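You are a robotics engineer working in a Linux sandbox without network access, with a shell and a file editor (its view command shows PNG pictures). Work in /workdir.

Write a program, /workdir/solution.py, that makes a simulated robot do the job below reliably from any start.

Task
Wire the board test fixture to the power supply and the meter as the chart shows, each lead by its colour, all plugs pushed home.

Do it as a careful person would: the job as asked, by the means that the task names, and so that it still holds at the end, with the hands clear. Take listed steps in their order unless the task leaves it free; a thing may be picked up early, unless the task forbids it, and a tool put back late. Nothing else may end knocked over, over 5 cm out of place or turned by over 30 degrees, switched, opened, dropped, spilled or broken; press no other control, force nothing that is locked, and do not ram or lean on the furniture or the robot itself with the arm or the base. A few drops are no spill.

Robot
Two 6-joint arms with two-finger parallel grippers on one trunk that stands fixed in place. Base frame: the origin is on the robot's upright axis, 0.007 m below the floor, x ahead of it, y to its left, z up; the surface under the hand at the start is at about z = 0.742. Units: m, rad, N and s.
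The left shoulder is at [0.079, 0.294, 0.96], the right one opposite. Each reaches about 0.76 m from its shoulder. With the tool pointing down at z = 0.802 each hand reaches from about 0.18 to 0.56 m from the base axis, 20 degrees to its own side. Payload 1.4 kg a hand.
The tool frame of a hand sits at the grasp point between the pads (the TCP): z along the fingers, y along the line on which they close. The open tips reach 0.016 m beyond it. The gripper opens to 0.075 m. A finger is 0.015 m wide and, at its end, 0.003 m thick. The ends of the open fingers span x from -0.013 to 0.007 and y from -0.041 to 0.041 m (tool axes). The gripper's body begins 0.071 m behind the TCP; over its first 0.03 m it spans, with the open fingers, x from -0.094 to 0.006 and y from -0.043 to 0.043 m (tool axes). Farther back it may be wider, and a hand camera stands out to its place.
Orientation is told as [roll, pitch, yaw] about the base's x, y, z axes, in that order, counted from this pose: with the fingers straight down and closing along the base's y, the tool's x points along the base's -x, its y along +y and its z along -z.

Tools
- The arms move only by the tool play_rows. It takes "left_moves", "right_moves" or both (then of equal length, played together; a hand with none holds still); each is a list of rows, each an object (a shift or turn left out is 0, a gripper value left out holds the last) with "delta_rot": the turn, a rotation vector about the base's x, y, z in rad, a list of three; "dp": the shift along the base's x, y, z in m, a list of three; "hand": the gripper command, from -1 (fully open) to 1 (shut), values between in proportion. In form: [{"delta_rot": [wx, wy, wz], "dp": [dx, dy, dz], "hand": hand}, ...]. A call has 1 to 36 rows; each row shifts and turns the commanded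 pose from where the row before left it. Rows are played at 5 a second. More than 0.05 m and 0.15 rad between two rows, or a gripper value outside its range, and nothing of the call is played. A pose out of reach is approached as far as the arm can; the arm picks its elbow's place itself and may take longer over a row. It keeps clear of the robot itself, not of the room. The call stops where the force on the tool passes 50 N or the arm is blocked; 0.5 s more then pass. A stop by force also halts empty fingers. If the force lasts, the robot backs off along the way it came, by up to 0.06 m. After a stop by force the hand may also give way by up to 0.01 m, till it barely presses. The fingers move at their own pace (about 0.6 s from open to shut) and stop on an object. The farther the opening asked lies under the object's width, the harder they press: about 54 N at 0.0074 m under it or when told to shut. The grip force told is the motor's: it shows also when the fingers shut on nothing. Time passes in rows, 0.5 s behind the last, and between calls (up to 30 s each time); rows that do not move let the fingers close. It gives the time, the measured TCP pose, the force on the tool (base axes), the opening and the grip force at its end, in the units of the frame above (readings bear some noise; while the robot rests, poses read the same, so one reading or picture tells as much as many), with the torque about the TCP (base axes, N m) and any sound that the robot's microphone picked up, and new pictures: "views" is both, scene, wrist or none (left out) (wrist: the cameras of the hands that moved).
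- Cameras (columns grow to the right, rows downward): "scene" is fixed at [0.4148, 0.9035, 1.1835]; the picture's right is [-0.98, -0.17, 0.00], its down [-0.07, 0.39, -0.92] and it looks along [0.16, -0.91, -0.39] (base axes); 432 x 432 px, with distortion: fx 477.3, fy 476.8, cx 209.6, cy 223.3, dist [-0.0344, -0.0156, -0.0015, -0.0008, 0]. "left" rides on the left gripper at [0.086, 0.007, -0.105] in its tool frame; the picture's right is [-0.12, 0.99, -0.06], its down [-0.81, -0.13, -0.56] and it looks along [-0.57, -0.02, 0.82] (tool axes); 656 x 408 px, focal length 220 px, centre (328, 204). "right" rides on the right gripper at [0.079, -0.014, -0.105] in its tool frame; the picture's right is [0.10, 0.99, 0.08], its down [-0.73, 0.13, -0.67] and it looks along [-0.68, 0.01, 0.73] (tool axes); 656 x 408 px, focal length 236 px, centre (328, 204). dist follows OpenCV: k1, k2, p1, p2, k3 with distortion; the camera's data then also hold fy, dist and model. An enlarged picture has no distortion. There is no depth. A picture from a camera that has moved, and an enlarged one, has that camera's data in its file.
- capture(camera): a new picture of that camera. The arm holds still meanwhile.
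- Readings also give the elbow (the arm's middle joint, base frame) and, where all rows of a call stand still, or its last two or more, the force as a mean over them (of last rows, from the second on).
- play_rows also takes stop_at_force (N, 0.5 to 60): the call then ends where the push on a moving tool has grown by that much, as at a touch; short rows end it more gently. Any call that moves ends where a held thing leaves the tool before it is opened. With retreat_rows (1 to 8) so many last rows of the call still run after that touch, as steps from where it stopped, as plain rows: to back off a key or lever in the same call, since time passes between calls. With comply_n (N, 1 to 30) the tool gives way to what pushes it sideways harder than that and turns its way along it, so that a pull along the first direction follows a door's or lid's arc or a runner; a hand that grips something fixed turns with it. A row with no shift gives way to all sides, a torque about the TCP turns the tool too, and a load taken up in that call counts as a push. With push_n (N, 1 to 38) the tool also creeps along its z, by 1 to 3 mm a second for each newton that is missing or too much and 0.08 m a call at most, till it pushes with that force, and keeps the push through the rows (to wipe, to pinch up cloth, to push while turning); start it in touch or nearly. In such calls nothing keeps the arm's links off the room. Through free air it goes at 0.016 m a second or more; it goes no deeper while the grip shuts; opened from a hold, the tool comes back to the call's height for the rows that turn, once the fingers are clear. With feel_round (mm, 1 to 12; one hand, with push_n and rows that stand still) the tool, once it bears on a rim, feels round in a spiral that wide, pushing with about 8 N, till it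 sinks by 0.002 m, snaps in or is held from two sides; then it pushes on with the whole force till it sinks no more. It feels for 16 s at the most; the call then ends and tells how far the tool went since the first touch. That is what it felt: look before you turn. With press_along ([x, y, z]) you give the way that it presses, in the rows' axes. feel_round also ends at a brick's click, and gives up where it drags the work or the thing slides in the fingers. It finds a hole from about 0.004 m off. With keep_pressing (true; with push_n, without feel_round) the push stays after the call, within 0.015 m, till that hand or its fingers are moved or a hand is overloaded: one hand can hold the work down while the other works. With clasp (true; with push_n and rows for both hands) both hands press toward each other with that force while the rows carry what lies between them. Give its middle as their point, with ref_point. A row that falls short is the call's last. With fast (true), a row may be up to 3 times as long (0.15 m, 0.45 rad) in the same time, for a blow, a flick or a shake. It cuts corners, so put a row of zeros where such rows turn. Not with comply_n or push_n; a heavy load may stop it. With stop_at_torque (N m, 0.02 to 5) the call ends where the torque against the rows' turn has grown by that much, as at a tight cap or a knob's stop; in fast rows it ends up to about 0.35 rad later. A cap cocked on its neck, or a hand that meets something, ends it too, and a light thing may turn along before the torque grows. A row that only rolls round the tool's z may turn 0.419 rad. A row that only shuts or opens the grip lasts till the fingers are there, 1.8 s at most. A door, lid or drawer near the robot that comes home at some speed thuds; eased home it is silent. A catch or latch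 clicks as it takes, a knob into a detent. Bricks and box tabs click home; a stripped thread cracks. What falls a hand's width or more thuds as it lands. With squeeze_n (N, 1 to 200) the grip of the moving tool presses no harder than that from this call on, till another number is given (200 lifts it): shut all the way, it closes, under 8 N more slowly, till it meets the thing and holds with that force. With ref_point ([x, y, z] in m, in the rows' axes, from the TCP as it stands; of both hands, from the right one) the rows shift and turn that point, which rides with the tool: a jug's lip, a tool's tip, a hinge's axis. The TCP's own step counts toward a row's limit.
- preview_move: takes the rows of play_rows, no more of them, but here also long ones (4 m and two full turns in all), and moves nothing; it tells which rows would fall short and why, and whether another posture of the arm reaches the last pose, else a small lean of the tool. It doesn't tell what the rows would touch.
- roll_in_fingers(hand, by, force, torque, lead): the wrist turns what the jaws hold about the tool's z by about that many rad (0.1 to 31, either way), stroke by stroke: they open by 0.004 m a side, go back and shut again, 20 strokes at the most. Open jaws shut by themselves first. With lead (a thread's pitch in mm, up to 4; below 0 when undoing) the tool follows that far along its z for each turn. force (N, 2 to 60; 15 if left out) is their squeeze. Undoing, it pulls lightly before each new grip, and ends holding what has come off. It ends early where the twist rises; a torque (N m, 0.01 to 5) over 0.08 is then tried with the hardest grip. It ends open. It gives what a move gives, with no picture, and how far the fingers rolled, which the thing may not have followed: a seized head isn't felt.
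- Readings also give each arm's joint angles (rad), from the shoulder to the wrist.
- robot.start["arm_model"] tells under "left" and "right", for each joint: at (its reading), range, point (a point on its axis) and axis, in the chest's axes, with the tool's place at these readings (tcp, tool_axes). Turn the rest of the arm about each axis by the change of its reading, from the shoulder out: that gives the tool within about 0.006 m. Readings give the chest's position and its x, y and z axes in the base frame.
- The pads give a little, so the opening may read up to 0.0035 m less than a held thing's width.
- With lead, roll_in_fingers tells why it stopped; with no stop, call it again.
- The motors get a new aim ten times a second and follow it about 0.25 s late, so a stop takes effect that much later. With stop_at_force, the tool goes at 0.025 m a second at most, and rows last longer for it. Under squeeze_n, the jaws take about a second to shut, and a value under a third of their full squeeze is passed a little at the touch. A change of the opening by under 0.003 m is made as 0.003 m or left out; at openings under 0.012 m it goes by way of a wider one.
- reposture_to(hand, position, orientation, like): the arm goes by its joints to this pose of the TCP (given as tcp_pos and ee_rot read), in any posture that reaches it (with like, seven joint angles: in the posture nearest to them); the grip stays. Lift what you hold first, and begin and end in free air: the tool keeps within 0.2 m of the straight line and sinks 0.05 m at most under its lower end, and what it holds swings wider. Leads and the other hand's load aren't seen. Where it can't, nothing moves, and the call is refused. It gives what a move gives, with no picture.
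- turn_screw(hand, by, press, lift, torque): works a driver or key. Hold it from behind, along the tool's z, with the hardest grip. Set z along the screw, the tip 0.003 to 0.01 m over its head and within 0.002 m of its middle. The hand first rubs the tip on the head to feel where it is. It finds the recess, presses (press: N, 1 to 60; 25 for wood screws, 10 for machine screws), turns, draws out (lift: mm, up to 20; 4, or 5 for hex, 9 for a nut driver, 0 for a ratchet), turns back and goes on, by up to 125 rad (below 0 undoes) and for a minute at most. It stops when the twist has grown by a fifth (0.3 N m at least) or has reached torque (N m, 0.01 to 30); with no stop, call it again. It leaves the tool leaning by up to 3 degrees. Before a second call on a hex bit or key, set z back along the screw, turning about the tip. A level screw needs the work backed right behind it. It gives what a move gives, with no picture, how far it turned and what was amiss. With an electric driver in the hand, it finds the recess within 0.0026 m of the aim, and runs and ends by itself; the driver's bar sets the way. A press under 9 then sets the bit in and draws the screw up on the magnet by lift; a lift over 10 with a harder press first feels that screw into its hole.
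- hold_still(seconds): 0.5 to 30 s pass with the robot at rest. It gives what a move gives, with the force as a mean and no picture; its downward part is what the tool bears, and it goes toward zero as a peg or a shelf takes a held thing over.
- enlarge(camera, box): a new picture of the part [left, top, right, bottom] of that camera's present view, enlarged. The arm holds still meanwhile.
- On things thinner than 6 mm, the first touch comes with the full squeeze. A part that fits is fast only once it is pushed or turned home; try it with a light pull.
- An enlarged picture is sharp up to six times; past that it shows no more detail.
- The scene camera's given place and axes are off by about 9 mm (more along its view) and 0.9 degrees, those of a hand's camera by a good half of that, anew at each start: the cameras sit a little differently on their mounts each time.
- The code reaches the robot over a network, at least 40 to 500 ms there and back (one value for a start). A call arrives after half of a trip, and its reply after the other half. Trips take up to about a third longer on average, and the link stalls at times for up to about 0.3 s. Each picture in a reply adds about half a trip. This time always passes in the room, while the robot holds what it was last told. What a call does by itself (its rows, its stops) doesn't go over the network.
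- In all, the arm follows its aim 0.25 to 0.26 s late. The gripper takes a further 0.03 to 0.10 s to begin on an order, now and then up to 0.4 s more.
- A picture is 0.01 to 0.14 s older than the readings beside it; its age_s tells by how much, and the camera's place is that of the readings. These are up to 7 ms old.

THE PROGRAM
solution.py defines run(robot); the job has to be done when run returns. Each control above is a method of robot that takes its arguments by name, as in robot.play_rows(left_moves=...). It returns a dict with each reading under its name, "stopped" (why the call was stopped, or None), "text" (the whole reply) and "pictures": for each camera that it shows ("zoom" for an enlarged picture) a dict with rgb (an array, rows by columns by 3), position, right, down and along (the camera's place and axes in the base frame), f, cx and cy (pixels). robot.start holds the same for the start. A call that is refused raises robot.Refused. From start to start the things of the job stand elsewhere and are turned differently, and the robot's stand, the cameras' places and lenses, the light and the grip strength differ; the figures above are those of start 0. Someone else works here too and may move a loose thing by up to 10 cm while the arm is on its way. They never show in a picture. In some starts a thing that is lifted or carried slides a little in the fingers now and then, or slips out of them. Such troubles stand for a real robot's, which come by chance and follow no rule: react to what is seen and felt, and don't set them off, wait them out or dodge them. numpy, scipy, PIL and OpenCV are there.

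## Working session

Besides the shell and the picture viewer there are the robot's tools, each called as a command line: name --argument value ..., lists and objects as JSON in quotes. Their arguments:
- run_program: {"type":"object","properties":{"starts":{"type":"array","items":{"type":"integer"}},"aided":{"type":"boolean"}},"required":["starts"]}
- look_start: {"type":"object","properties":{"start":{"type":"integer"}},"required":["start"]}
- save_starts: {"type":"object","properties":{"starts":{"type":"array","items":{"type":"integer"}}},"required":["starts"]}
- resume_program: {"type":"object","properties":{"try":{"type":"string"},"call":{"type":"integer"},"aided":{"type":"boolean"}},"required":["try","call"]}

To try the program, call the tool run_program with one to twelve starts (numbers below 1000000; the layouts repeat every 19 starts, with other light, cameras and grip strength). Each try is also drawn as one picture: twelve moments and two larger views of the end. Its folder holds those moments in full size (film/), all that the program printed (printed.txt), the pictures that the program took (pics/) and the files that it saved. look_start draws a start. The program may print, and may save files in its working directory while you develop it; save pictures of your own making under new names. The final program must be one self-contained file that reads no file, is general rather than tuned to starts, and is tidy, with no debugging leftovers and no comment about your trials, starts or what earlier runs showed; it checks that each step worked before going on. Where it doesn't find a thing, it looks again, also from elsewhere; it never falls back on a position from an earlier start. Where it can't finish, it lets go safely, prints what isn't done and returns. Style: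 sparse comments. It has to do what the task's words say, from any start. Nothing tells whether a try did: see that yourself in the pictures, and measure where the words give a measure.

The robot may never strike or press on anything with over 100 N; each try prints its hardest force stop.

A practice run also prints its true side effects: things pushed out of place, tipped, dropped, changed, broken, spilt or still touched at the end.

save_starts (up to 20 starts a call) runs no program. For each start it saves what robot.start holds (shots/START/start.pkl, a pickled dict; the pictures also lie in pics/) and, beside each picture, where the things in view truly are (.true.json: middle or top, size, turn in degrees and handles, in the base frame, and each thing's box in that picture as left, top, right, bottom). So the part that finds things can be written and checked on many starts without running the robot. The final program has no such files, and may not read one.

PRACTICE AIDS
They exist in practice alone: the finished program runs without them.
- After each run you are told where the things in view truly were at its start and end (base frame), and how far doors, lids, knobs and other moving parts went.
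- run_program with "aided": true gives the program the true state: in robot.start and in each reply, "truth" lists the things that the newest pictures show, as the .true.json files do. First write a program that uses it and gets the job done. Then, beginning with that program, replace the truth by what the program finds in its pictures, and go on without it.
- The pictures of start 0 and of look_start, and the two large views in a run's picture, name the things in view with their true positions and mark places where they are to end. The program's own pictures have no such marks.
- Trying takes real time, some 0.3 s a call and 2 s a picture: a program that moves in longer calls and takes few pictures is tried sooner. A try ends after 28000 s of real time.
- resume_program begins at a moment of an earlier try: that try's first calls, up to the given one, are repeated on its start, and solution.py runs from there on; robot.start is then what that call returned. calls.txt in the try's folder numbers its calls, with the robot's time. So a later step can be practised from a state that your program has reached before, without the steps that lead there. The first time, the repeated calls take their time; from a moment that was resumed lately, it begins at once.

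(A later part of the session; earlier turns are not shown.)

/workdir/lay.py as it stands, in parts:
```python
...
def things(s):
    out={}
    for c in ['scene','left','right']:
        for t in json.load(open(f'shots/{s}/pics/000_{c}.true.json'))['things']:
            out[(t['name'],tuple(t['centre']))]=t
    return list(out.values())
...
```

```bash
cd /workdir && cat src/60_rig.py src/70_survey.py dev/dbg.py dev/e8.py build.sh exp.sh
```

```text
# ---------------------------------------------------------------- the robot

ROOM = 18 * MM
STIFFNESS = np.array([80, 80, 80, 10, 10, 10])
# The joints stick within about this much of their aim.
STICTION = np.array([5.5, 14, -11, 8, -5.5, 8]) * 1e-3


class Trouble(Exception):
    """A step did not work."""


class Rig:
    """Moves and pictures, with the commanded poses kept track of."""

    def __init__(self, robot):
        self.robot = robot
        self.arms = [Arm(side, robot.start) for side in ("left", "right")]
        self.space = Space()
        self.bench = Bench(self.arms, self.space)
        self.reply = robot.start
        self.random = np.random.default_rng(0)

    def other(self, arm):
        return self.arms[arm is self.arms[0]]

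    def note(self, reply):
        self.reply = reply
        for arm in self.arms:
            arm.update(reply)

    def play(self, arm, path, grip=None, **options):
        """Run an arm through a list of postures."""
        self.heard = ""
        for first in range(0, len(path), 36):
            rows, aim = [], arm.aim
            for T in arm.chain(np.array(path[first:first + 36]))[1]:
                step = gap(aim, T).round(7)
                rows.append({"dp": step[:3].tolist(), "delta_rot": step[3:].tolist()})
                aim = T
            if grip is not None:
                rows[0]["hand"] = float(np.clip(1 - 2 * grip / 0.075, -1, 1))
            self.note(self.robot.play_rows(**{arm.side + "_moves": rows}, **options))
            self.heard += " ".join(line for line in self.reply["text"].split("\n") if line.startswith("heard"))
            arm.aim = aim
            if self.reply["stopped"] or "short" in self.reply["text"]:
                arm.aim = arm.read
                raise Trouble(f"the {arm.side} arm stopped: {self.reply['stopped'] or 'it fell short'}")

    def steps(self, arm, postures, pace=1.0):
        """Rows through the postures from the commanded one, eased in and out."""
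        knots = np.array([arm.joints(arm.aim)] + list(postures))
        if not np.isfinite(knots).all():
            raise Trouble(f"out of the {arm.side} arm's reach")
        fine = np.vstack([np.linspace(a, b, 12, endpoint=False) for a, b in zip(knots, knots[1:])] + [knots[-1:]])
        T = arm.chain(fine)[1]
        shift = length(np.diff(T[:, :3, 3], axis=0))
        twist = np.linalg.norm(np.diff(T[:, :3, :3], axis=0), axis=(1, 2)) / np.sqrt(2)
        swing = abs(np.diff(fine, axis=0)).max(axis=1)
        way = np.r_[0, np.cumsum(np.max([shift / 0.042, twist / 0.135, swing / 0.2], axis=0) / pace + 1e-9)]
        count = int(np.ceil(way[-1])) + (way[-1] > 0.5)
        speeds = np.ones(count)
        speeds[[0, -1]] = 0.5
        marks = np.cumsum(speeds) / speeds.sum() * way[-1]
        return list(np.array([np.interp(marks, way, joint) for joint in fine.T]).T)

    def grip(self, arm, opening):
        self.play(arm, [arm.joints(arm.aim)] * 3, opening)

    def room(self, arm, q, opening=None, load=None, others=None):
        """How far postures keep an arm and its load from the surroundings, from itself and from other balls."""
        balls = arm.balls(q, opening)
        room = apart(balls[..., :1, :], balls[..., -11:-2, :]) + ROOM / 2
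        if load is not None:
            balls = np.concatenate([balls, carried(arm.true_tool(q), load)], axis=-2)
        room = np.minimum(room, self.space.clearance(balls))
        return room if others is None else np.minimum(room, apart(balls, others))

    def route(self, arm, goal):
        """Postures that lead clear of everything to the goal."""
        start = arm.joints(arm.aim)
        load = None if arm.plug is None else carried(arm.hold, arm.plug.balls)
        others = self.other(arm).balls()
        if self.other(arm).plug:
            others = np.vstack([others, carried(self.other(arm).tool @ self.other(arm).hold, self.other(arm).plug.balls)])
        ends = np.array([start, goal])
        tight = self.room(arm, ends, None, load, others)

        def clear(q):
            need = np.minimum((tight + 0.08 * length(q[:, None] - ends)).min(axis=1), ROOM) - 2 * MM
            good = (arm.ease(q) > min(0.04, arm.ease(ends).min() - 0.001)) & (self.room(arm, q, None, load, others) > need)
            if arm.plug:
                slack = arm.plug.slack(arm.true_tool(np.vstack([ends, q])) @ arm.hold)
                good &= slack[2:] > min(0, slack[:2].min()) - 0.01
            return good

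        def free(a, b):
            return clear(np.linspace(a, b, int(4 + 22 * abs(a - b).max()))).all()

        def cost(*knots):
            tcp = arm.chain(np.vstack([np.linspace(a, b, 6) for a, b in zip(knots, knots[1:])]))[1][:, :3, 3]
            return length(np.diff(tcp, axis=0)).sum() + 0.1 * length(np.diff(knots, axis=0)).sum()

        if free(start, goal):
            return [goal]
        outward, inward = [start], [goal]
        for spread in (0.12, 0.2, 0.3, 0.45, 0.6, 0.3, 0.45, 0.6):
            vias = start + self.random.random((50, 1)) * (goal - start) + self.random.normal(0, spread, (50, 6))
            for via in sorted(vias[clear(vias)], key=lambda via: cost(start, via, goal)):
                first, second = free(start, via), free(via, goal)
                if first and second:
                    return [via, goal]
                outward += [via] * int(first)
                inward += [via] * int(second)
            pairs = itertools.product(outward[-20:], inward[-20:])
            for a, b in sorted(pairs, key=lambda pair: cost(start, *pair, goal))[:200:5]:
                if free(a, b):
                    return [a, b, goal]
        raise Trouble(f"no clear way for the {arm.side} arm")

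    def travel(self, arm, goal, grip=None):
        self.play(arm, self.steps(arm, self.route(arm, goal), 0.7 if arm.plug else 1.0), grip)

    def straight(self, arm, T, pace=0.25, **options):
        start = arm.true_tool(arm.joints(arm.aim))
        path = arm.solve(np.array([nudged(start, gap(start, T) * share) for share in (0.25, 0.5, 0.75, 1)]))
        if arm.ease(path).min() < 0.01:
            raise Trouble(f"out of the {arm.side} arm's reach")
        self.play(arm, self.steps(arm, path, pace), **options)

    def settle(self, arm, q):
        """Go to a posture nearby and shake off the joints' friction there."""
        shake = [q + STICTION * size * (-1) ** i for i, size in enumerate(np.linspace(2.0, 0.8, 7))]
        self.play(arm, self.steps(arm, [q], 0.4) + shake + [q])
        arm.aim = nudged(arm.aim, 0.7 * gap(arm.aim, arm.read))

    def make_way(self, arm, balls, margin=0.04):
        """Take an arm out of the way of these balls, unless it is already."""
        if apart(arm.balls(), balls) > margin:
            return
        swing, reach, rise, tilt = np.array(list(itertools.product(
            np.arange(-1.0, 1.01, 0.25), (0.19, 0.24), (-0.01, 0.05, 0.12), (0.0, 0.6)))).T
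        q = arm.joints(pose(attitude(swing, tilt), arm.shoulder + rz(swing)[..., 0] * (reach + 0.12 * tilt)[:, None]
                            + np.outer(rise + 0.1 * tilt, UP)))
        q = q[arm.ease(q) > 0.1]
        q = q[self.room(arm, q, others=self.other(arm).balls()) > ROOM]
        if len(q):
            gain = np.minimum(apart(arm.balls(q), balls), margin + 0.04) - 0.01 * length(q - arm.q)
            self.travel(arm, q[np.argmax(gain)])

    def vantage(self, arm, points, distance, liking):
        """A posture from which the camera sees the points. liking rates directions to the eye and postures."""
        points = np.reshape(points, (-1, 3))
        target, count, draw = points.mean(axis=0), 12000, self.random.uniform
        R = attitude(heading(target - arm.shoulder) + draw(-2.3, 2.3, count), draw(-0.6, 1.4, count), draw(-0.9, 0.9, count))
        pixels = np.c_[draw((0.3, 0.2), (0.7, 0.45), (count, 2)) * arm.lens.size, np.ones(count)]
        mount = arm.true_mount()
        offsets = apply(mount, unit(pixels @ np.linalg.inv(arm.lens.K).T) * draw(*distance, (count, 1)))
        q = arm.joints(pose(R, target - (R @ offsets[..., None])[..., 0]))
        q = q[arm.ease(q) > 0.1]
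        cameras = arm.true_tool(q) @ mount
        x = apply(inverse(cameras), points) @ arm.lens.K.T
        uv = x[..., :2] / np.maximum(x[..., 2:], 1e-4)
        framed = ((uv > 6) & (uv < arm.lens.size - 6)).all(axis=(1, 2))
        q, eyes = q[framed], cameras[framed, :3, 3]
        order = np.argsort(0.03 * length(q - arm.q) - liking(unit(eyes - target), q))[:600]
        others = self.other(arm).balls()
        for batch in np.array_split(order, len(order) // 40 + 1):
            for i in batch[self.room(arm, q[batch], others=others) > ROOM + 5 * MM] if len(batch) else ():
                balls = np.vstack([arm.balls(q[i], fine=True), self.other(arm).balls(fine=True)])
                if not (screened(eyes[i], points, balls) | self.space.hides(eyes[i], points)).any():
                    return q[i]
        return None

    def look(self, arm, at=None, zoom=1.0):
        """A picture from an arm's camera, enlarged about a point if one is given."""
        if at is None:
            picture = self.robot.capture(camera=arm.side)["pictures"][arm.side]
        else:
            half = arm.lens.size / np.clip(zoom, 1.1, 6) / 2
            middle = np.clip(arm.lens.project(at, arm.true_camera(arm.q)), half, arm.lens.size - half)
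            box = [int(round(edge)) for edge in np.r_[middle - half, middle + half]]
            picture = self.robot.enlarge(camera=arm.side, box=box)["pictures"]["zoom"]
        view = View(picture)
        view.arm = arm
        view.q = arm.joints(view.read @ inverse(arm.mount))
        view.T = arm.true_camera(view.q)
        view.balls = np.vstack([arm.balls(view.q, fine=True), self.other(arm).balls(fine=True)])
        return view
# ---------------------------------------------------------------- getting to know the bench

def look_down(rig, point, distance, attempt=0):
    """Bring the camera of the nearer arm over a point. Returns that arm, or None."""
    above = unit(UP + rig.random.normal(0, 0.15 * min(attempt, 3), 3))
    for arm in sorted(rig.arms, key=lambda arm: length(arm.shoulder - point)):
        rig.make_way(rig.other(arm), np.array([np.r_[point[:2], point[2] + 0.22, 0.09]]), 0.02)
        goal = rig.vantage(arm, point, distance, lambda directions, q: directions @ above)
        if goal is not None:
            rig.travel(arm, goal)
            return arm
    return None


def look_round(rig):
    """Find the three instruments, from high above."""
    bench = rig.bench
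    spots = [(0.42, 0.12), (0.42, -0.14), (0.28, -0.36), (0.28, 0.36), (0.55, 0.0)]
    for attempt in range(16):
        missing = [panel for panel in bench.panels.values() if panel.place is None]
        if not missing and attempt >= 2:
            return
        spot = spots[attempt % len(spots)]
        if attempt >= 2 and attempt % 4 and bench.placed():
            order, known = list(bench.panels.values()), bench.placed()[attempt % len(bench.placed())]
            spot = known.place[:2] + rz(known.place[2])[:2, 0] * 0.17 * (order.index(missing[0]) - order.index(known))
        arm = look_down(rig, np.r_[spot, 0.77], (0.27, 0.33), attempt // 4)
        if arm is None:
            continue
        view = rig.look(arm)
        for panel in missing:
            panel.place = bench.search(view, panel)
        bench.sightings.append((view, bench.sight(view, 0.045)))
        if any(seen for _, seen in bench.sightings):
            bench.adjust()
    raise Trouble("could not find all three instruments")


def calibrate(rig, arm, count):
    """Look at the instruments from postures that differ as much as they can."""
    bench = rig.bench
    panels = sorted(bench.placed(), key=lambda panel: length(panel.place[:2] - arm.shoulder[:2]))
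    rig.make_way(rig.other(arm), np.array([np.r_[panel.place[:2], 0.92, 0.1] for panel in panels[:2]]), 0.1)
    for i in range(count):
        taken = np.array([view.q for view, seen in bench.sightings if view.arm is arm and seen] + [arm.q])

        def liking(directions, q):
            return length((q[:, None] - taken) * [1.5, 1, 1, 1, 1.5, 0.7]).min(axis=1) - 10 * (directions[:, 2] < 0.6)

        panel = panels[i % 2]
        corners = apply(panel.frame(bench), panel.size * [[0.4, 0.4, 0], [-0.4, 0.4, 0], [0.4, -0.4, 0], [-0.4, -0.4, 0]])
        goal = rig.vantage(arm, corners + 8 * MM * UP, (0.19, 0.3), liking)
        if goal is not None:
            rig.travel(arm, goal)
            view = rig.look(arm)
            bench.sightings.append((view, bench.sight(view, 0.025)))
        if i in (2, count - 1):
            print(bench.adjust().round(1))
            bench.furnish()


def read_chart(rig):
    bench = rig.bench
    row = bench.row()
    for attempt in range(6):
        arm = sorted(rig.arms, key=lambda arm: length(arm.shoulder - row[:3, 3]))[attempt % 2]
        place = bench.chart.place
        if place is None:
            place = np.r_[apply(row, [0, 0.18, 0])[:2], heading(row[:3, 0]), 1.1]
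        frame = bench.chart.frame(place, bench.z)
        points = apply(frame, [(x, y, 0.03) for x in (-0.2, -0.1, 0, 0.1, 0.2) for y in (0.03, 0.25)])
        facing = unit(frame[:3, 2] + 0.2 * UP + rig.random.normal(0, 0.05 * attempt, 3))
        goal = rig.vantage(arm, points, (0.33, 0.65), lambda directions, q: directions @ facing)
        if goal is not None:
            rig.travel(arm, goal)
            view = rig.look(arm)
            if bench.chart.locate(view, bench.z, row[:2, 3], heading(row[:3, 0])):
                wiring = bench.chart.read(view, bench.z)
                if wiring:
                    return wiring
    raise Trouble("could not read the chart")


def survey(rig):
    """Map the bench and calibrate the arms. Returns the wiring that the chart shows."""
    bench = rig.bench
    for arm in rig.arms:
        rig.grip(arm, 0.03)
    look_round(rig)
    bench.furnish()
    rig.space.put("unseen", bench.row() @ pose(rx(60 * DEG), (0, 0.07, 0)), (-0.4, 0, -0.3), (0.4, 0.33, 0))
    rig.space.put("unseen2", bench.row(), (0.42, -1, -1), (1, 1, 1))
    wiring = read_chart(rig)
    del rig.space.blocks["unseen"]
    bench.furnish()
    rig.space.floor = bench.z + 0.07
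    for arm in rig.arms:
        calibrate(rig, arm, 8)
    rig.space.floor = bench.z
    return wiring
from sol import *
import pickle, time
np.set_printoptions(precision=4, suppress=True, linewidth=200)
class Spy:
    def __init__(s, robot):
        s.r = robot; s.start = robot.start; s.Refused = robot.Refused; s.n = 0; s.truth = robot.start.get('truth')
    def __getattr__(s, name):
        def f(**k):
            s.n += 1; r = getattr(s.r, name)(**k)
            if r.get('truth'): s.truth = r['truth']
            x = [l for l in r['text'].split('\n') if not l.startswith(('t:', 'left_', 'right_', 'chest', 'head', 'taken', 'left joints', 'right joints')) and 'times; it has' not in l]
            if x: print('   #', s.n, x)
            return r
        return f
def thing(T, name, i=0): return [t for t in T if name in t['name']][i]
def tool_at(p, yaw=0, tilt=0, lean=0): return pose(rz(yaw * DEG) @ ry(-tilt * DEG) @ rx(lean * DEG) @ DOWN, p)
def save_rig(rig, extra=None):
    r = rig.robot; rig.robot = None; sg = rig.bench.sightings; rig.bench.sightings = []; P = rig.bench.panels
    rig.bench.panels = {n: p.place for n, p in P.items()}
    pickle.dump((rig, extra), open(f'rig{r.n}.pkl', 'wb')); rig.robot = r; rig.bench.sightings = sg; rig.bench.panels = P; print('saved at', r.n)
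def load_rig(robot, run, n):
    rig, extra = pickle.load(open(f'/workdir/runs/{run}/rig{n}.pkl', 'rb'))
    if robot: rig.robot = Spy(robot); rig.robot.n = n
    for k, place in rig.bench.panels.items(): rig.bench.panels[k] = Panel(k); rig.bench.panels[k].place = place
    return rig, extra
def truth_map(rig, T):
    A = np.array([thing(T, n)['centre'][:2] for n in CASES]); B = np.array([rig.bench.panels[n].place[:2] for n in CASES])
    a = (A - A.mean(0)) @ [1, 1j]; b = (B - B.mean(0)) @ [1, 1j]; R = rz(np.angle((b * a.conj()).sum()))
    return pose(R, np.r_[B.mean(0), rig.bench.z] - R @ np.r_[A.mean(0), thing(T, 'fixture')['foot_top_z'][0]])
def plug_truth(rig, a, name):
    rig.robot.capture(camera=a.side)
    t = min([t for t in rig.robot.truth if name in t['name']], key=lambda t: np.linalg.norm(apply(rig.W, t['centre']) - a.tool[:3, 3]))
    print('  n', rig.robot.n, 'plug', t['centre'], 'in tool', (apply(inverse(a.tool) @ rig.W, t['centre']) * 1000).round(1), 'yaw', t['yaw'], 'tilt', t['tilt'], 'tool tilt', round(np.arccos(-a.tool[2, 2]) / DEG, 1), 'w', a.opening, 'F', a.force, rig.reply[a.side + '_grip_force'])
    return t
def strip(v):
    import copy; v = copy.copy(v); v.side = v.arm.side; v.tool = v.arm.true_tool(v.q); v.arm = None; v.grey = None; return v
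def unstrip(v): v.grey = v.rgb.max(axis=2).astype(np.float32); return v
def tri(pairs):
    A = np.zeros((3, 3)); b = np.zeros(3)
    for v, uv in pairs:
        d = v.rays(uv); M = np.eye(3) - np.outer(d, d); A += M; b += M @ v.T[:3, 3]
    return np.linalg.solve(A, b)
def show(name, ims, cols=1):
    H = max(i.shape[0] for i in ims); W = max(i.shape[1] for i in ims)
    ims = [np.dstack([i] * 3) if i.ndim == 2 else i for i in ims]
    ims = [np.pad(np.clip(i, 0, 255).astype(np.uint8), ((0, H - i.shape[0]), (0, W - i.shape[1]), (0, 0))) for i in ims]
    while len(ims) % cols: ims.append(ims[0] * 0)
    cv2.imwrite(f'/workdir/v/{name}.png', np.vstack([np.hstack(ims[i:i + cols]) for i in range(0, len(ims), cols)])[..., ::-1])
def run(robot):
    t0=time.time(); rig=Rig(Spy(robot)); b=rig.bench; ALL={}
    look=rig.look
    def lk(*a):
        v=look(*a)
        for t in rig.robot.truth: ALL[(t['name'],tuple(np.round(t['centre'],2)))]=t
        return v
    rig.look=lk
    w=survey(rig); print(w,b.chart.place,b.chart.score,b.z,b.scale,rig.reply['t'],time.time()-t0); save_rig(rig,w)
    D=dict(survey=[strip(v) for v,_ in b.sightings],tiles=[],close=[]); rig.space.floor=b.z+0.1
    for x,y in ((-.36,0),(-.1,-.1),(.1,-.1),(.34,0)):
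        p=apply(b.row(),[x,y,0]); arm=min(rig.arms,key=lambda a:length(a.shoulder-p))
        rig.make_way(rig.other(arm),np.array([np.r_[p[:2],.95,.1]]))
        q=rig.vantage(arm,p+[0,0,.06],(.24,.3),lambda d,q:d[:,2])
        if q is None: print('no tile',x); continue
        rig.travel(arm,q); D['tiles']+=[strip(rig.look(arm)),strip(rig.look(arm,p,1.6))]
    T=list(ALL.values()); W=truth_map(rig,T); D.update(truth=T,W=W); rig.space.floor=b.z+0.03; done=[]
    rig.space.put('c',b.row(),(-1,-1,-1),(-.45,1,.11))
    for t in sorted(T,key=lambda t:t['centre'][1]):
        p=apply(W,t['centre'])
        if 'plug' not in t['name'] or any(length(p-o)<.005 for o in done): continue
        done.append(p); arm=min(rig.arms,key=lambda a:length(a.shoulder-p)); vs=[]
        rig.make_way(rig.other(arm),np.array([np.r_[p[:2],.95,.1]]))
        for lik in (lambda d,q:d[:,2], lambda d,q:-abs(d@unit(vs[0].eye-p)-.75)+.3*d[:,2]):
            q=rig.vantage(arm,p,(.18,.24),lik)
            if q is None: print('no view',t['name']); break
            rig.travel(arm,q); vs.append(strip(rig.look(arm,p,5)))
        D['close'].append((t,vs))
    pickle.dump(D,open('data.pkl','wb')); print(rig.reply['t'],time.time()-t0,[t for t in T if 'chart' in t['name']][:1])
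#!/bin/bash
# build.sh [extra dev files...] : src/*.py (+ extras) -> solution.py ; lib -> dev/sol.py
cd /workdir
python3 - "$@" <<'P'
import sys,glob
s='\n\n\n'.join(open(f).read().strip('\n') for f in sorted(glob.glob('src/*.py')))+'\n'
open('dev/sol.py','w').write(s)
for f in sys.argv[1:]: s+='\n\n'+open('dev/'+f).read()
compile(s,'solution.py','exec')
open('solution.py','w').write(s)
P
#!/bin/bash
cd /workdir; ./build.sh; (echo "import sys; sys.path.insert(0,'/workdir/dev'); sys.dont_write_bytecode=True"; echo "from dbg import *"; cat dev/$1) > solution.py
```

View /workdir/start0/pics/000_scene.png

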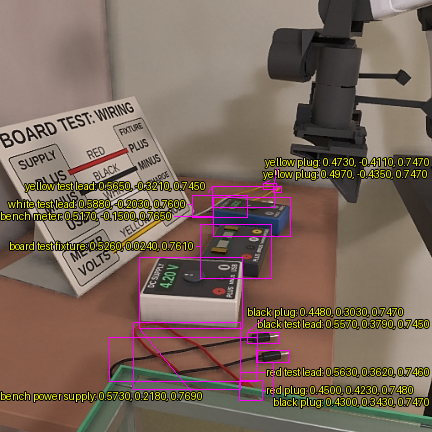

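```bash
cd /workdir && ls runs runs/019*/ runs/019*/pics | head -120; cat lay.py mon.py; ls shots/0 shots/0/pics
```

```text
runs:
002_start1
003_start10
004_start12
005_start13
005_start5
006_start12
007_start12
008_start10
009_start10
010_start10
011_start10
012_start10
013_start10
014_start10
015_start10
016_start10
017_start10
018_start19
018_start21
019_start19
019_start21

runs/019_start19/:
calls.txt
film
film.png
pics
printed.txt
solution.py

runs/019_start19/pics:
000_left.json
000_left.png
000_right.json
000_right.png
000_scene.json
000_scene.png
005_left.json
005_left.png
008_right.json
008_right.png
010_right.json
010_right.png
013_left.json
013_left.png
016_right.json
016_right.png

runs/019_start21/:
calls.txt
film
film.png
pics
printed.txt
rig45.pkl
solution.py

runs/019_start21/pics:
000_left.json
000_left.png
000_right.json
000_right.png
000_scene.json
000_scene.png
005_left.json
005_left.png
007_right.json
007_right.png
010_right.json
010_right.png
013_right.json
013_right.png
016_left.json
016_left.png
019_left.json
019_left.png
021_left.json
021_left.png
024_left.json
024_left.png
026_left.json
026_left.png
029_left.json
029_left.png
031_left.json
031_left.png
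034_left.json
034_left.png
036_left.json
036_left.png
040_right.json
040_right.png
043_right.json
043_right.png
046_right.json
046_right.png
049_right.json
049_right.png
052_right.json
052_right.png
054_right.json
054_right.png
057_right.json
057_right.png
059_right.json
059_right.png
import json,sys,glob,pickle,numpy as np
def things(s):
    out={}
    for c in ['scene','left','right']:
        for t in json.load(open(f'shots/{s}/pics/000_{c}.true.json'))['things']:
            out[(t['name'],tuple(t['centre']))]=t
    return list(out.values())
if __name__=='__main__':
  for s in range(19):
    d=pickle.load(open(f'shots/{s}/start.pkl','rb'))
    print('---',s,d['left_tcp_pos'],d['right_tcp_pos'],d['chest position'],d['arm_model']['left']['point'][0], d['pictures']['left']['f'],d['pictures']['right']['f'])
    T=things(s)
    print('  '+' | '.join(f"{t['name'].split()[-1][:3]} {t['centre'][0]:.3f},{t['centre'][1]:.3f} y{t['yaw']:.0f} {t['size']} z{t['foot_top_z']}" for t in T if t['name'].startswith('b') and 'black' not in t['name']))
    print('  '+' | '.join(f"{t['name'][0]} {t['centre'][0]:.3f},{t['centre'][1]:.3f} y{t['yaw']:.0f} t{t['tilt']}" for t in sorted(T,key=lambda t:t['name']) if 'plug' in t['name']))
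#!/usr/bin/env python3
import sys,cv2,numpy as np,os
# mon.py out cols scale flip files...
out,cols,sc,flip=sys.argv[1],int(sys.argv[2]),float(sys.argv[3]),int(sys.argv[4])
ims=[]
for f in sys.argv[5:]:
    im=cv2.imread(f)
    if im is None: continue
    if flip and im.shape[1]!=im.shape[0]: im=im[::-1,::-1].copy()
    im=cv2.resize(im,None,fx=sc,fy=sc,interpolation=cv2.INTER_AREA if sc<1 else cv2.INTER_CUBIC)
    cv2.putText(im,os.path.basename(f)[:-4],(4,14),0,0.5,(0,255,255),1)
    ims.append(im)
H=max(i.shape[0] for i in ims);W=max(i.shape[1] for i in ims)
ims=[cv2.copyMakeBorder(i,0,H-i.shape[0],0,W-i.shape[1],0) for i in ims]
while len(ims)%cols: ims.append(ims[0]*0)
cv2.imwrite('/workdir/v/'+out+'.png',np.vstack([np.hstack(ims[i:i+cols]) for i in range(0,len(ims),cols)]))
shots/0:
pics
start.pkl

shots/0/pics:
000_left.json
000_left.png
000_left.true.json
000_right.json
000_right.png
000_right.true.json
000_scene.json
000_scene.png
000_scene.true.json
```

```bash
cd /workdir && python3 - <<'P'
from lay import *
for s in range(19):
    d=pickle.load(open(f'shots/{s}/start.pkl','rb'))
    T=things(s)
    print(s,'L',d['left_tcp_pos'][:2],'R',d['right_tcp_pos'][:2],' | '.join(f"{t['name'].split()[-1][:3]} {t['centre'][0]:.2f},{t['centre'][1]:.2f},{t['yaw']:.0f}" for t in T if t['name'].startswith('b') and 'black' not in t['name']))
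    print('    '+' | '.join(f"{t['name'][0]} {t['centre'][0]:.2f},{t['centre'][1]:.2f},{t['yaw']:.0f}" for t in sorted(T,key=lambda t:t['name']) if 'plug' in t['name']))
P
./mon.py a 3 0.6 1 shots/{0,2,11}/pics/000_{left,right,scene}.png
```

```text
0 L [0.3338, 0.2074] R [0.3073, -0.1319] met 0.52,-0.15,-102 | sup 0.57,0.22,-86 | fix 0.53,0.02,-93
    b 0.45,0.30,111 | b 0.43,0.34,114 | r 0.45,0.42,48 | r 0.47,0.46,56 | w 0.51,-0.28,151 | w 0.49,-0.27,141 | y 0.50,-0.43,131 | y 0.47,-0.41,155
1 L [0.2601, 0.0778] R [0.3766, -0.1972] met 0.41,-0.24,-100 | fix 0.35,-0.06,-96 | sup 0.39,0.12,-88
    b 0.38,0.26,73 | b 0.39,0.30,73 | r 0.50,0.32,109 | r 0.54,0.32,116 | w 0.28,-0.31,111 | w 0.27,-0.27,111 | y 0.27,-0.43,63 | y 0.32,-0.33,66
2 L [0.2668, 0.0528] R [0.3203, -0.2297] met 0.32,-0.26,-101 | fix 0.36,-0.07,-84 | sup 0.40,0.12,-88
    b 0.27,0.14,70 | b 0.26,0.20,84 | r 0.33,0.24,61 | r 0.23,0.28,90 | w 0.48,-0.28,59 | w 0.47,-0.22,100 | y 0.35,-0.44,129 | y 0.32,-0.46,81
3 L [0.3479, 0.1856] R [0.3054, -0.1349] sup 0.54,0.18,-88 | met 0.54,-0.18,-83 | fix 0.51,-0.01,-97
    b 0.53,0.28,87 | b 0.60,0.34,110 | r 0.38,0.30,69 | r 0.39,0.34,69 | w 0.37,-0.33,119 | w 0.35,-0.29,119 | y 0.50,-0.44,157 | y 0.44,-0.36,126
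4 L [0.3053, 0.1328] R [0.3074, -0.1266] met 0.36,-0.15,-99 | fix 0.33,0.03,-95 | sup 0.40,0.21,-99
    b 0.38,0.39,86 | b 0.41,0.38,76 | r 0.24,0.43,100 | r 0.29,0.45,63 | w 0.28,-0.28,83 | w 0.29,-0.24,83 | y 0.42,-0.33,86 | y 0.41,-0.31,96
5 L [0.3597, 0.1618] R [0.3075, -0.1275] sup 0.35,0.19,-95 | met 0.34,-0.14,-94 | fix 0.32,0.01,-92
    b 0.40,0.29,76 | b 0.39,0.35,79 | r 0.45,0.41,45 | r 0.39,0.45,103 | w 0.22,-0.29,51 | w 0.31,-0.21,64 | y 0.50,-0.32,132 | y 0.46,-0.24,139
6 L [0.3221, 0.0792] R [0.3067, -0.1265] sup 0.38,0.13,-91 | fix 0.34,-0.05,-88 | met 0.36,-0.21,-82
    b 0.21,0.27,32 | b 0.25,0.25,61 | r 0.24,0.33,94 | r 0.24,0.35,88 | w 0.20,-0.38,120 | w 0.26,-0.32,114 | y 0.28,-0.39,31 | y 0.37,-0.34,72
7 L [0.379, 0.2009] R [0.307, -0.1283] sup 0.43,0.21,-95 | met 0.38,-0.17,-102 | fix 0.37,0.01,-94
    b 0.47,0.33,105 | b 0.48,0.38,151 | r 0.30,0.29,113 | r 0.25,0.35,140 | w 0.43,-0.35,84 | w 0.47,-0.25,71 | y 0.47,-0.41,75 | y 0.43,-0.37,49
8 L [0.2897, 0.1645] R [0.318, -0.1032] fix 0.49,0.01,-72 | met 0.55,-0.15,-85 | sup 0.50,0.20,-79
    b 0.46,0.40,111 | b 0.39,0.42,83 | r 0.33,0.28,99 | r 0.34,0.35,119 | w 0.47,-0.32,80 | w 0.48,-0.28,77 | y 0.49,-0.37,89 | y 0.53,-0.40,92
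9 L [0.2636, 0.0809] R [0.2945, -0.1555] fix 0.49,-0.02,-92 | met 0.57,-0.18,-96 | sup 0.56,0.18,-104
    b 0.43,0.20,140 | b 0.41,0.22,120 | r 0.39,0.34,94 | r 0.39,0.39,116 | w 0.54,-0.30,83 | w 0.59,-0.28,107 | y 0.33,-0.36,96 | y 0.33,-0.33,89
10 L [0.3507, 0.1804] R [0.3139, -0.1086] sup 0.32,0.20,-91 | met 0.29,-0.16,-86 | fix 0.33,0.01,-95
    b 0.35,0.31,79 | b 0.28,0.37,97 | r 0.21,0.41,125 | w 0.30,-0.31,77 | w 0.32,-0.27,70 | y 0.29,-0.40,87 | y 0.29,-0.36,87
11 L [0.2739, -0.0099] R [0.2837, -0.3554] fix 0.21,-0.33,-129 | sup 0.38,-0.23,-164 | met 0.12,-0.48,-145
    b 0.50,-0.22,78 | b 0.55,-0.18,20 | r 0.42,-0.04,64 | r 0.50,0.02,81
12 L [0.3453, 0.191] R [0.2569, -0.0889] sup 0.42,0.20,-89 | met 0.39,-0.16,-87 | fix 0.40,-0.00,-89
    b 0.50,0.28,99 | b 0.49,0.37,112 | r 0.21,0.27,85 | r 0.27,0.37,80 | w 0.40,-0.37,127 | w 0.36,-0.29,107 | y 0.47,-0.45,91 | y 0.51,-0.40,100
13 L [0.3123, 0.1134] R [0.3076, -0.1257] sup 0.34,0.16,-90 | met 0.38,-0.20,-83 | fix 0.34,-0.03,-86
    b 0.28,0.25,102 | b 0.25,0.31,77 | r 0.34,0.39,26 | r 0.25,0.44,72 | w 0.24,-0.36,52 | w 0.24,-0.31,83 | y 0.39,-0.43,122 | y 0.38,-0.34,112
14 L [0.2609, 0.4665] R [0.305, -0.1308] fix 0.53,0.00,-79 | met 0.58,-0.17,-63 | sup 0.54,0.19,-92
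    b 0.46,0.28,61 | b 0.51,0.28,156 | r 0.48,0.38,65 | r 0.50,0.41,65 | w 0.40,-0.28,45 | w 0.46,-0.23,102 | y 0.55,-0.42,26 | y 0.51,-0.46,110
15 L [0.2951, 0.1557] R [0.3154, -0.112] met 0.51,-0.18,-80 | fix 0.51,0.00,-81 | sup 0.57,0.19,-83
    b 0.41,0.17,109 | b 0.38,0.25,65 | r 0.53,0.37,122 | r 0.52,0.46,83 | w 0.38,-0.33,96 | w 0.40,-0.28,92 | y 0.58,-0.38,72 | y 0.57,-0.34,86
16 L [0.3118, 0.5433] R [0.2597, -0.086] met 0.39,-0.14,-88 | fix 0.35,0.02,-93 | sup 0.35,0.22,-100
    b 0.49,0.31,41 | b 0.51,0.32,55 | r 0.43,0.40,55 | r 0.42,0.49,55 | w 0.23,-0.32,96 | w 0.25,-0.25,53 | y 0.36,-0.39,86 | y 0.38,-0.37,94
17 L [0.3476, 0.1897] R [0.3201, -0.0947] met 0.33,-0.12,-84 | sup 0.38,0.25,-90 | fix 0.31,0.05,-89
    b 0.42,0.36,76 | b 0.45,0.43,58 | w 0.21,-0.22,57 | y 0.38,-0.37,83 | y 0.42,-0.35,29
18 L [0.3058, 0.1342] R [0.3114, -0.1195] met 0.36,-0.16,-97 | sup 0.37,0.20,-80 | fix 0.39,0.01,-76
    b 0.25,0.25,125 | b 0.23,0.39,58 | r 0.28,0.41,61 | r 0.31,0.43,96 | w 0.32,-0.37,95 | w 0.36,-0.31,128 | y 0.41,-0.44,102 | y 0.36,-0.41,103
```

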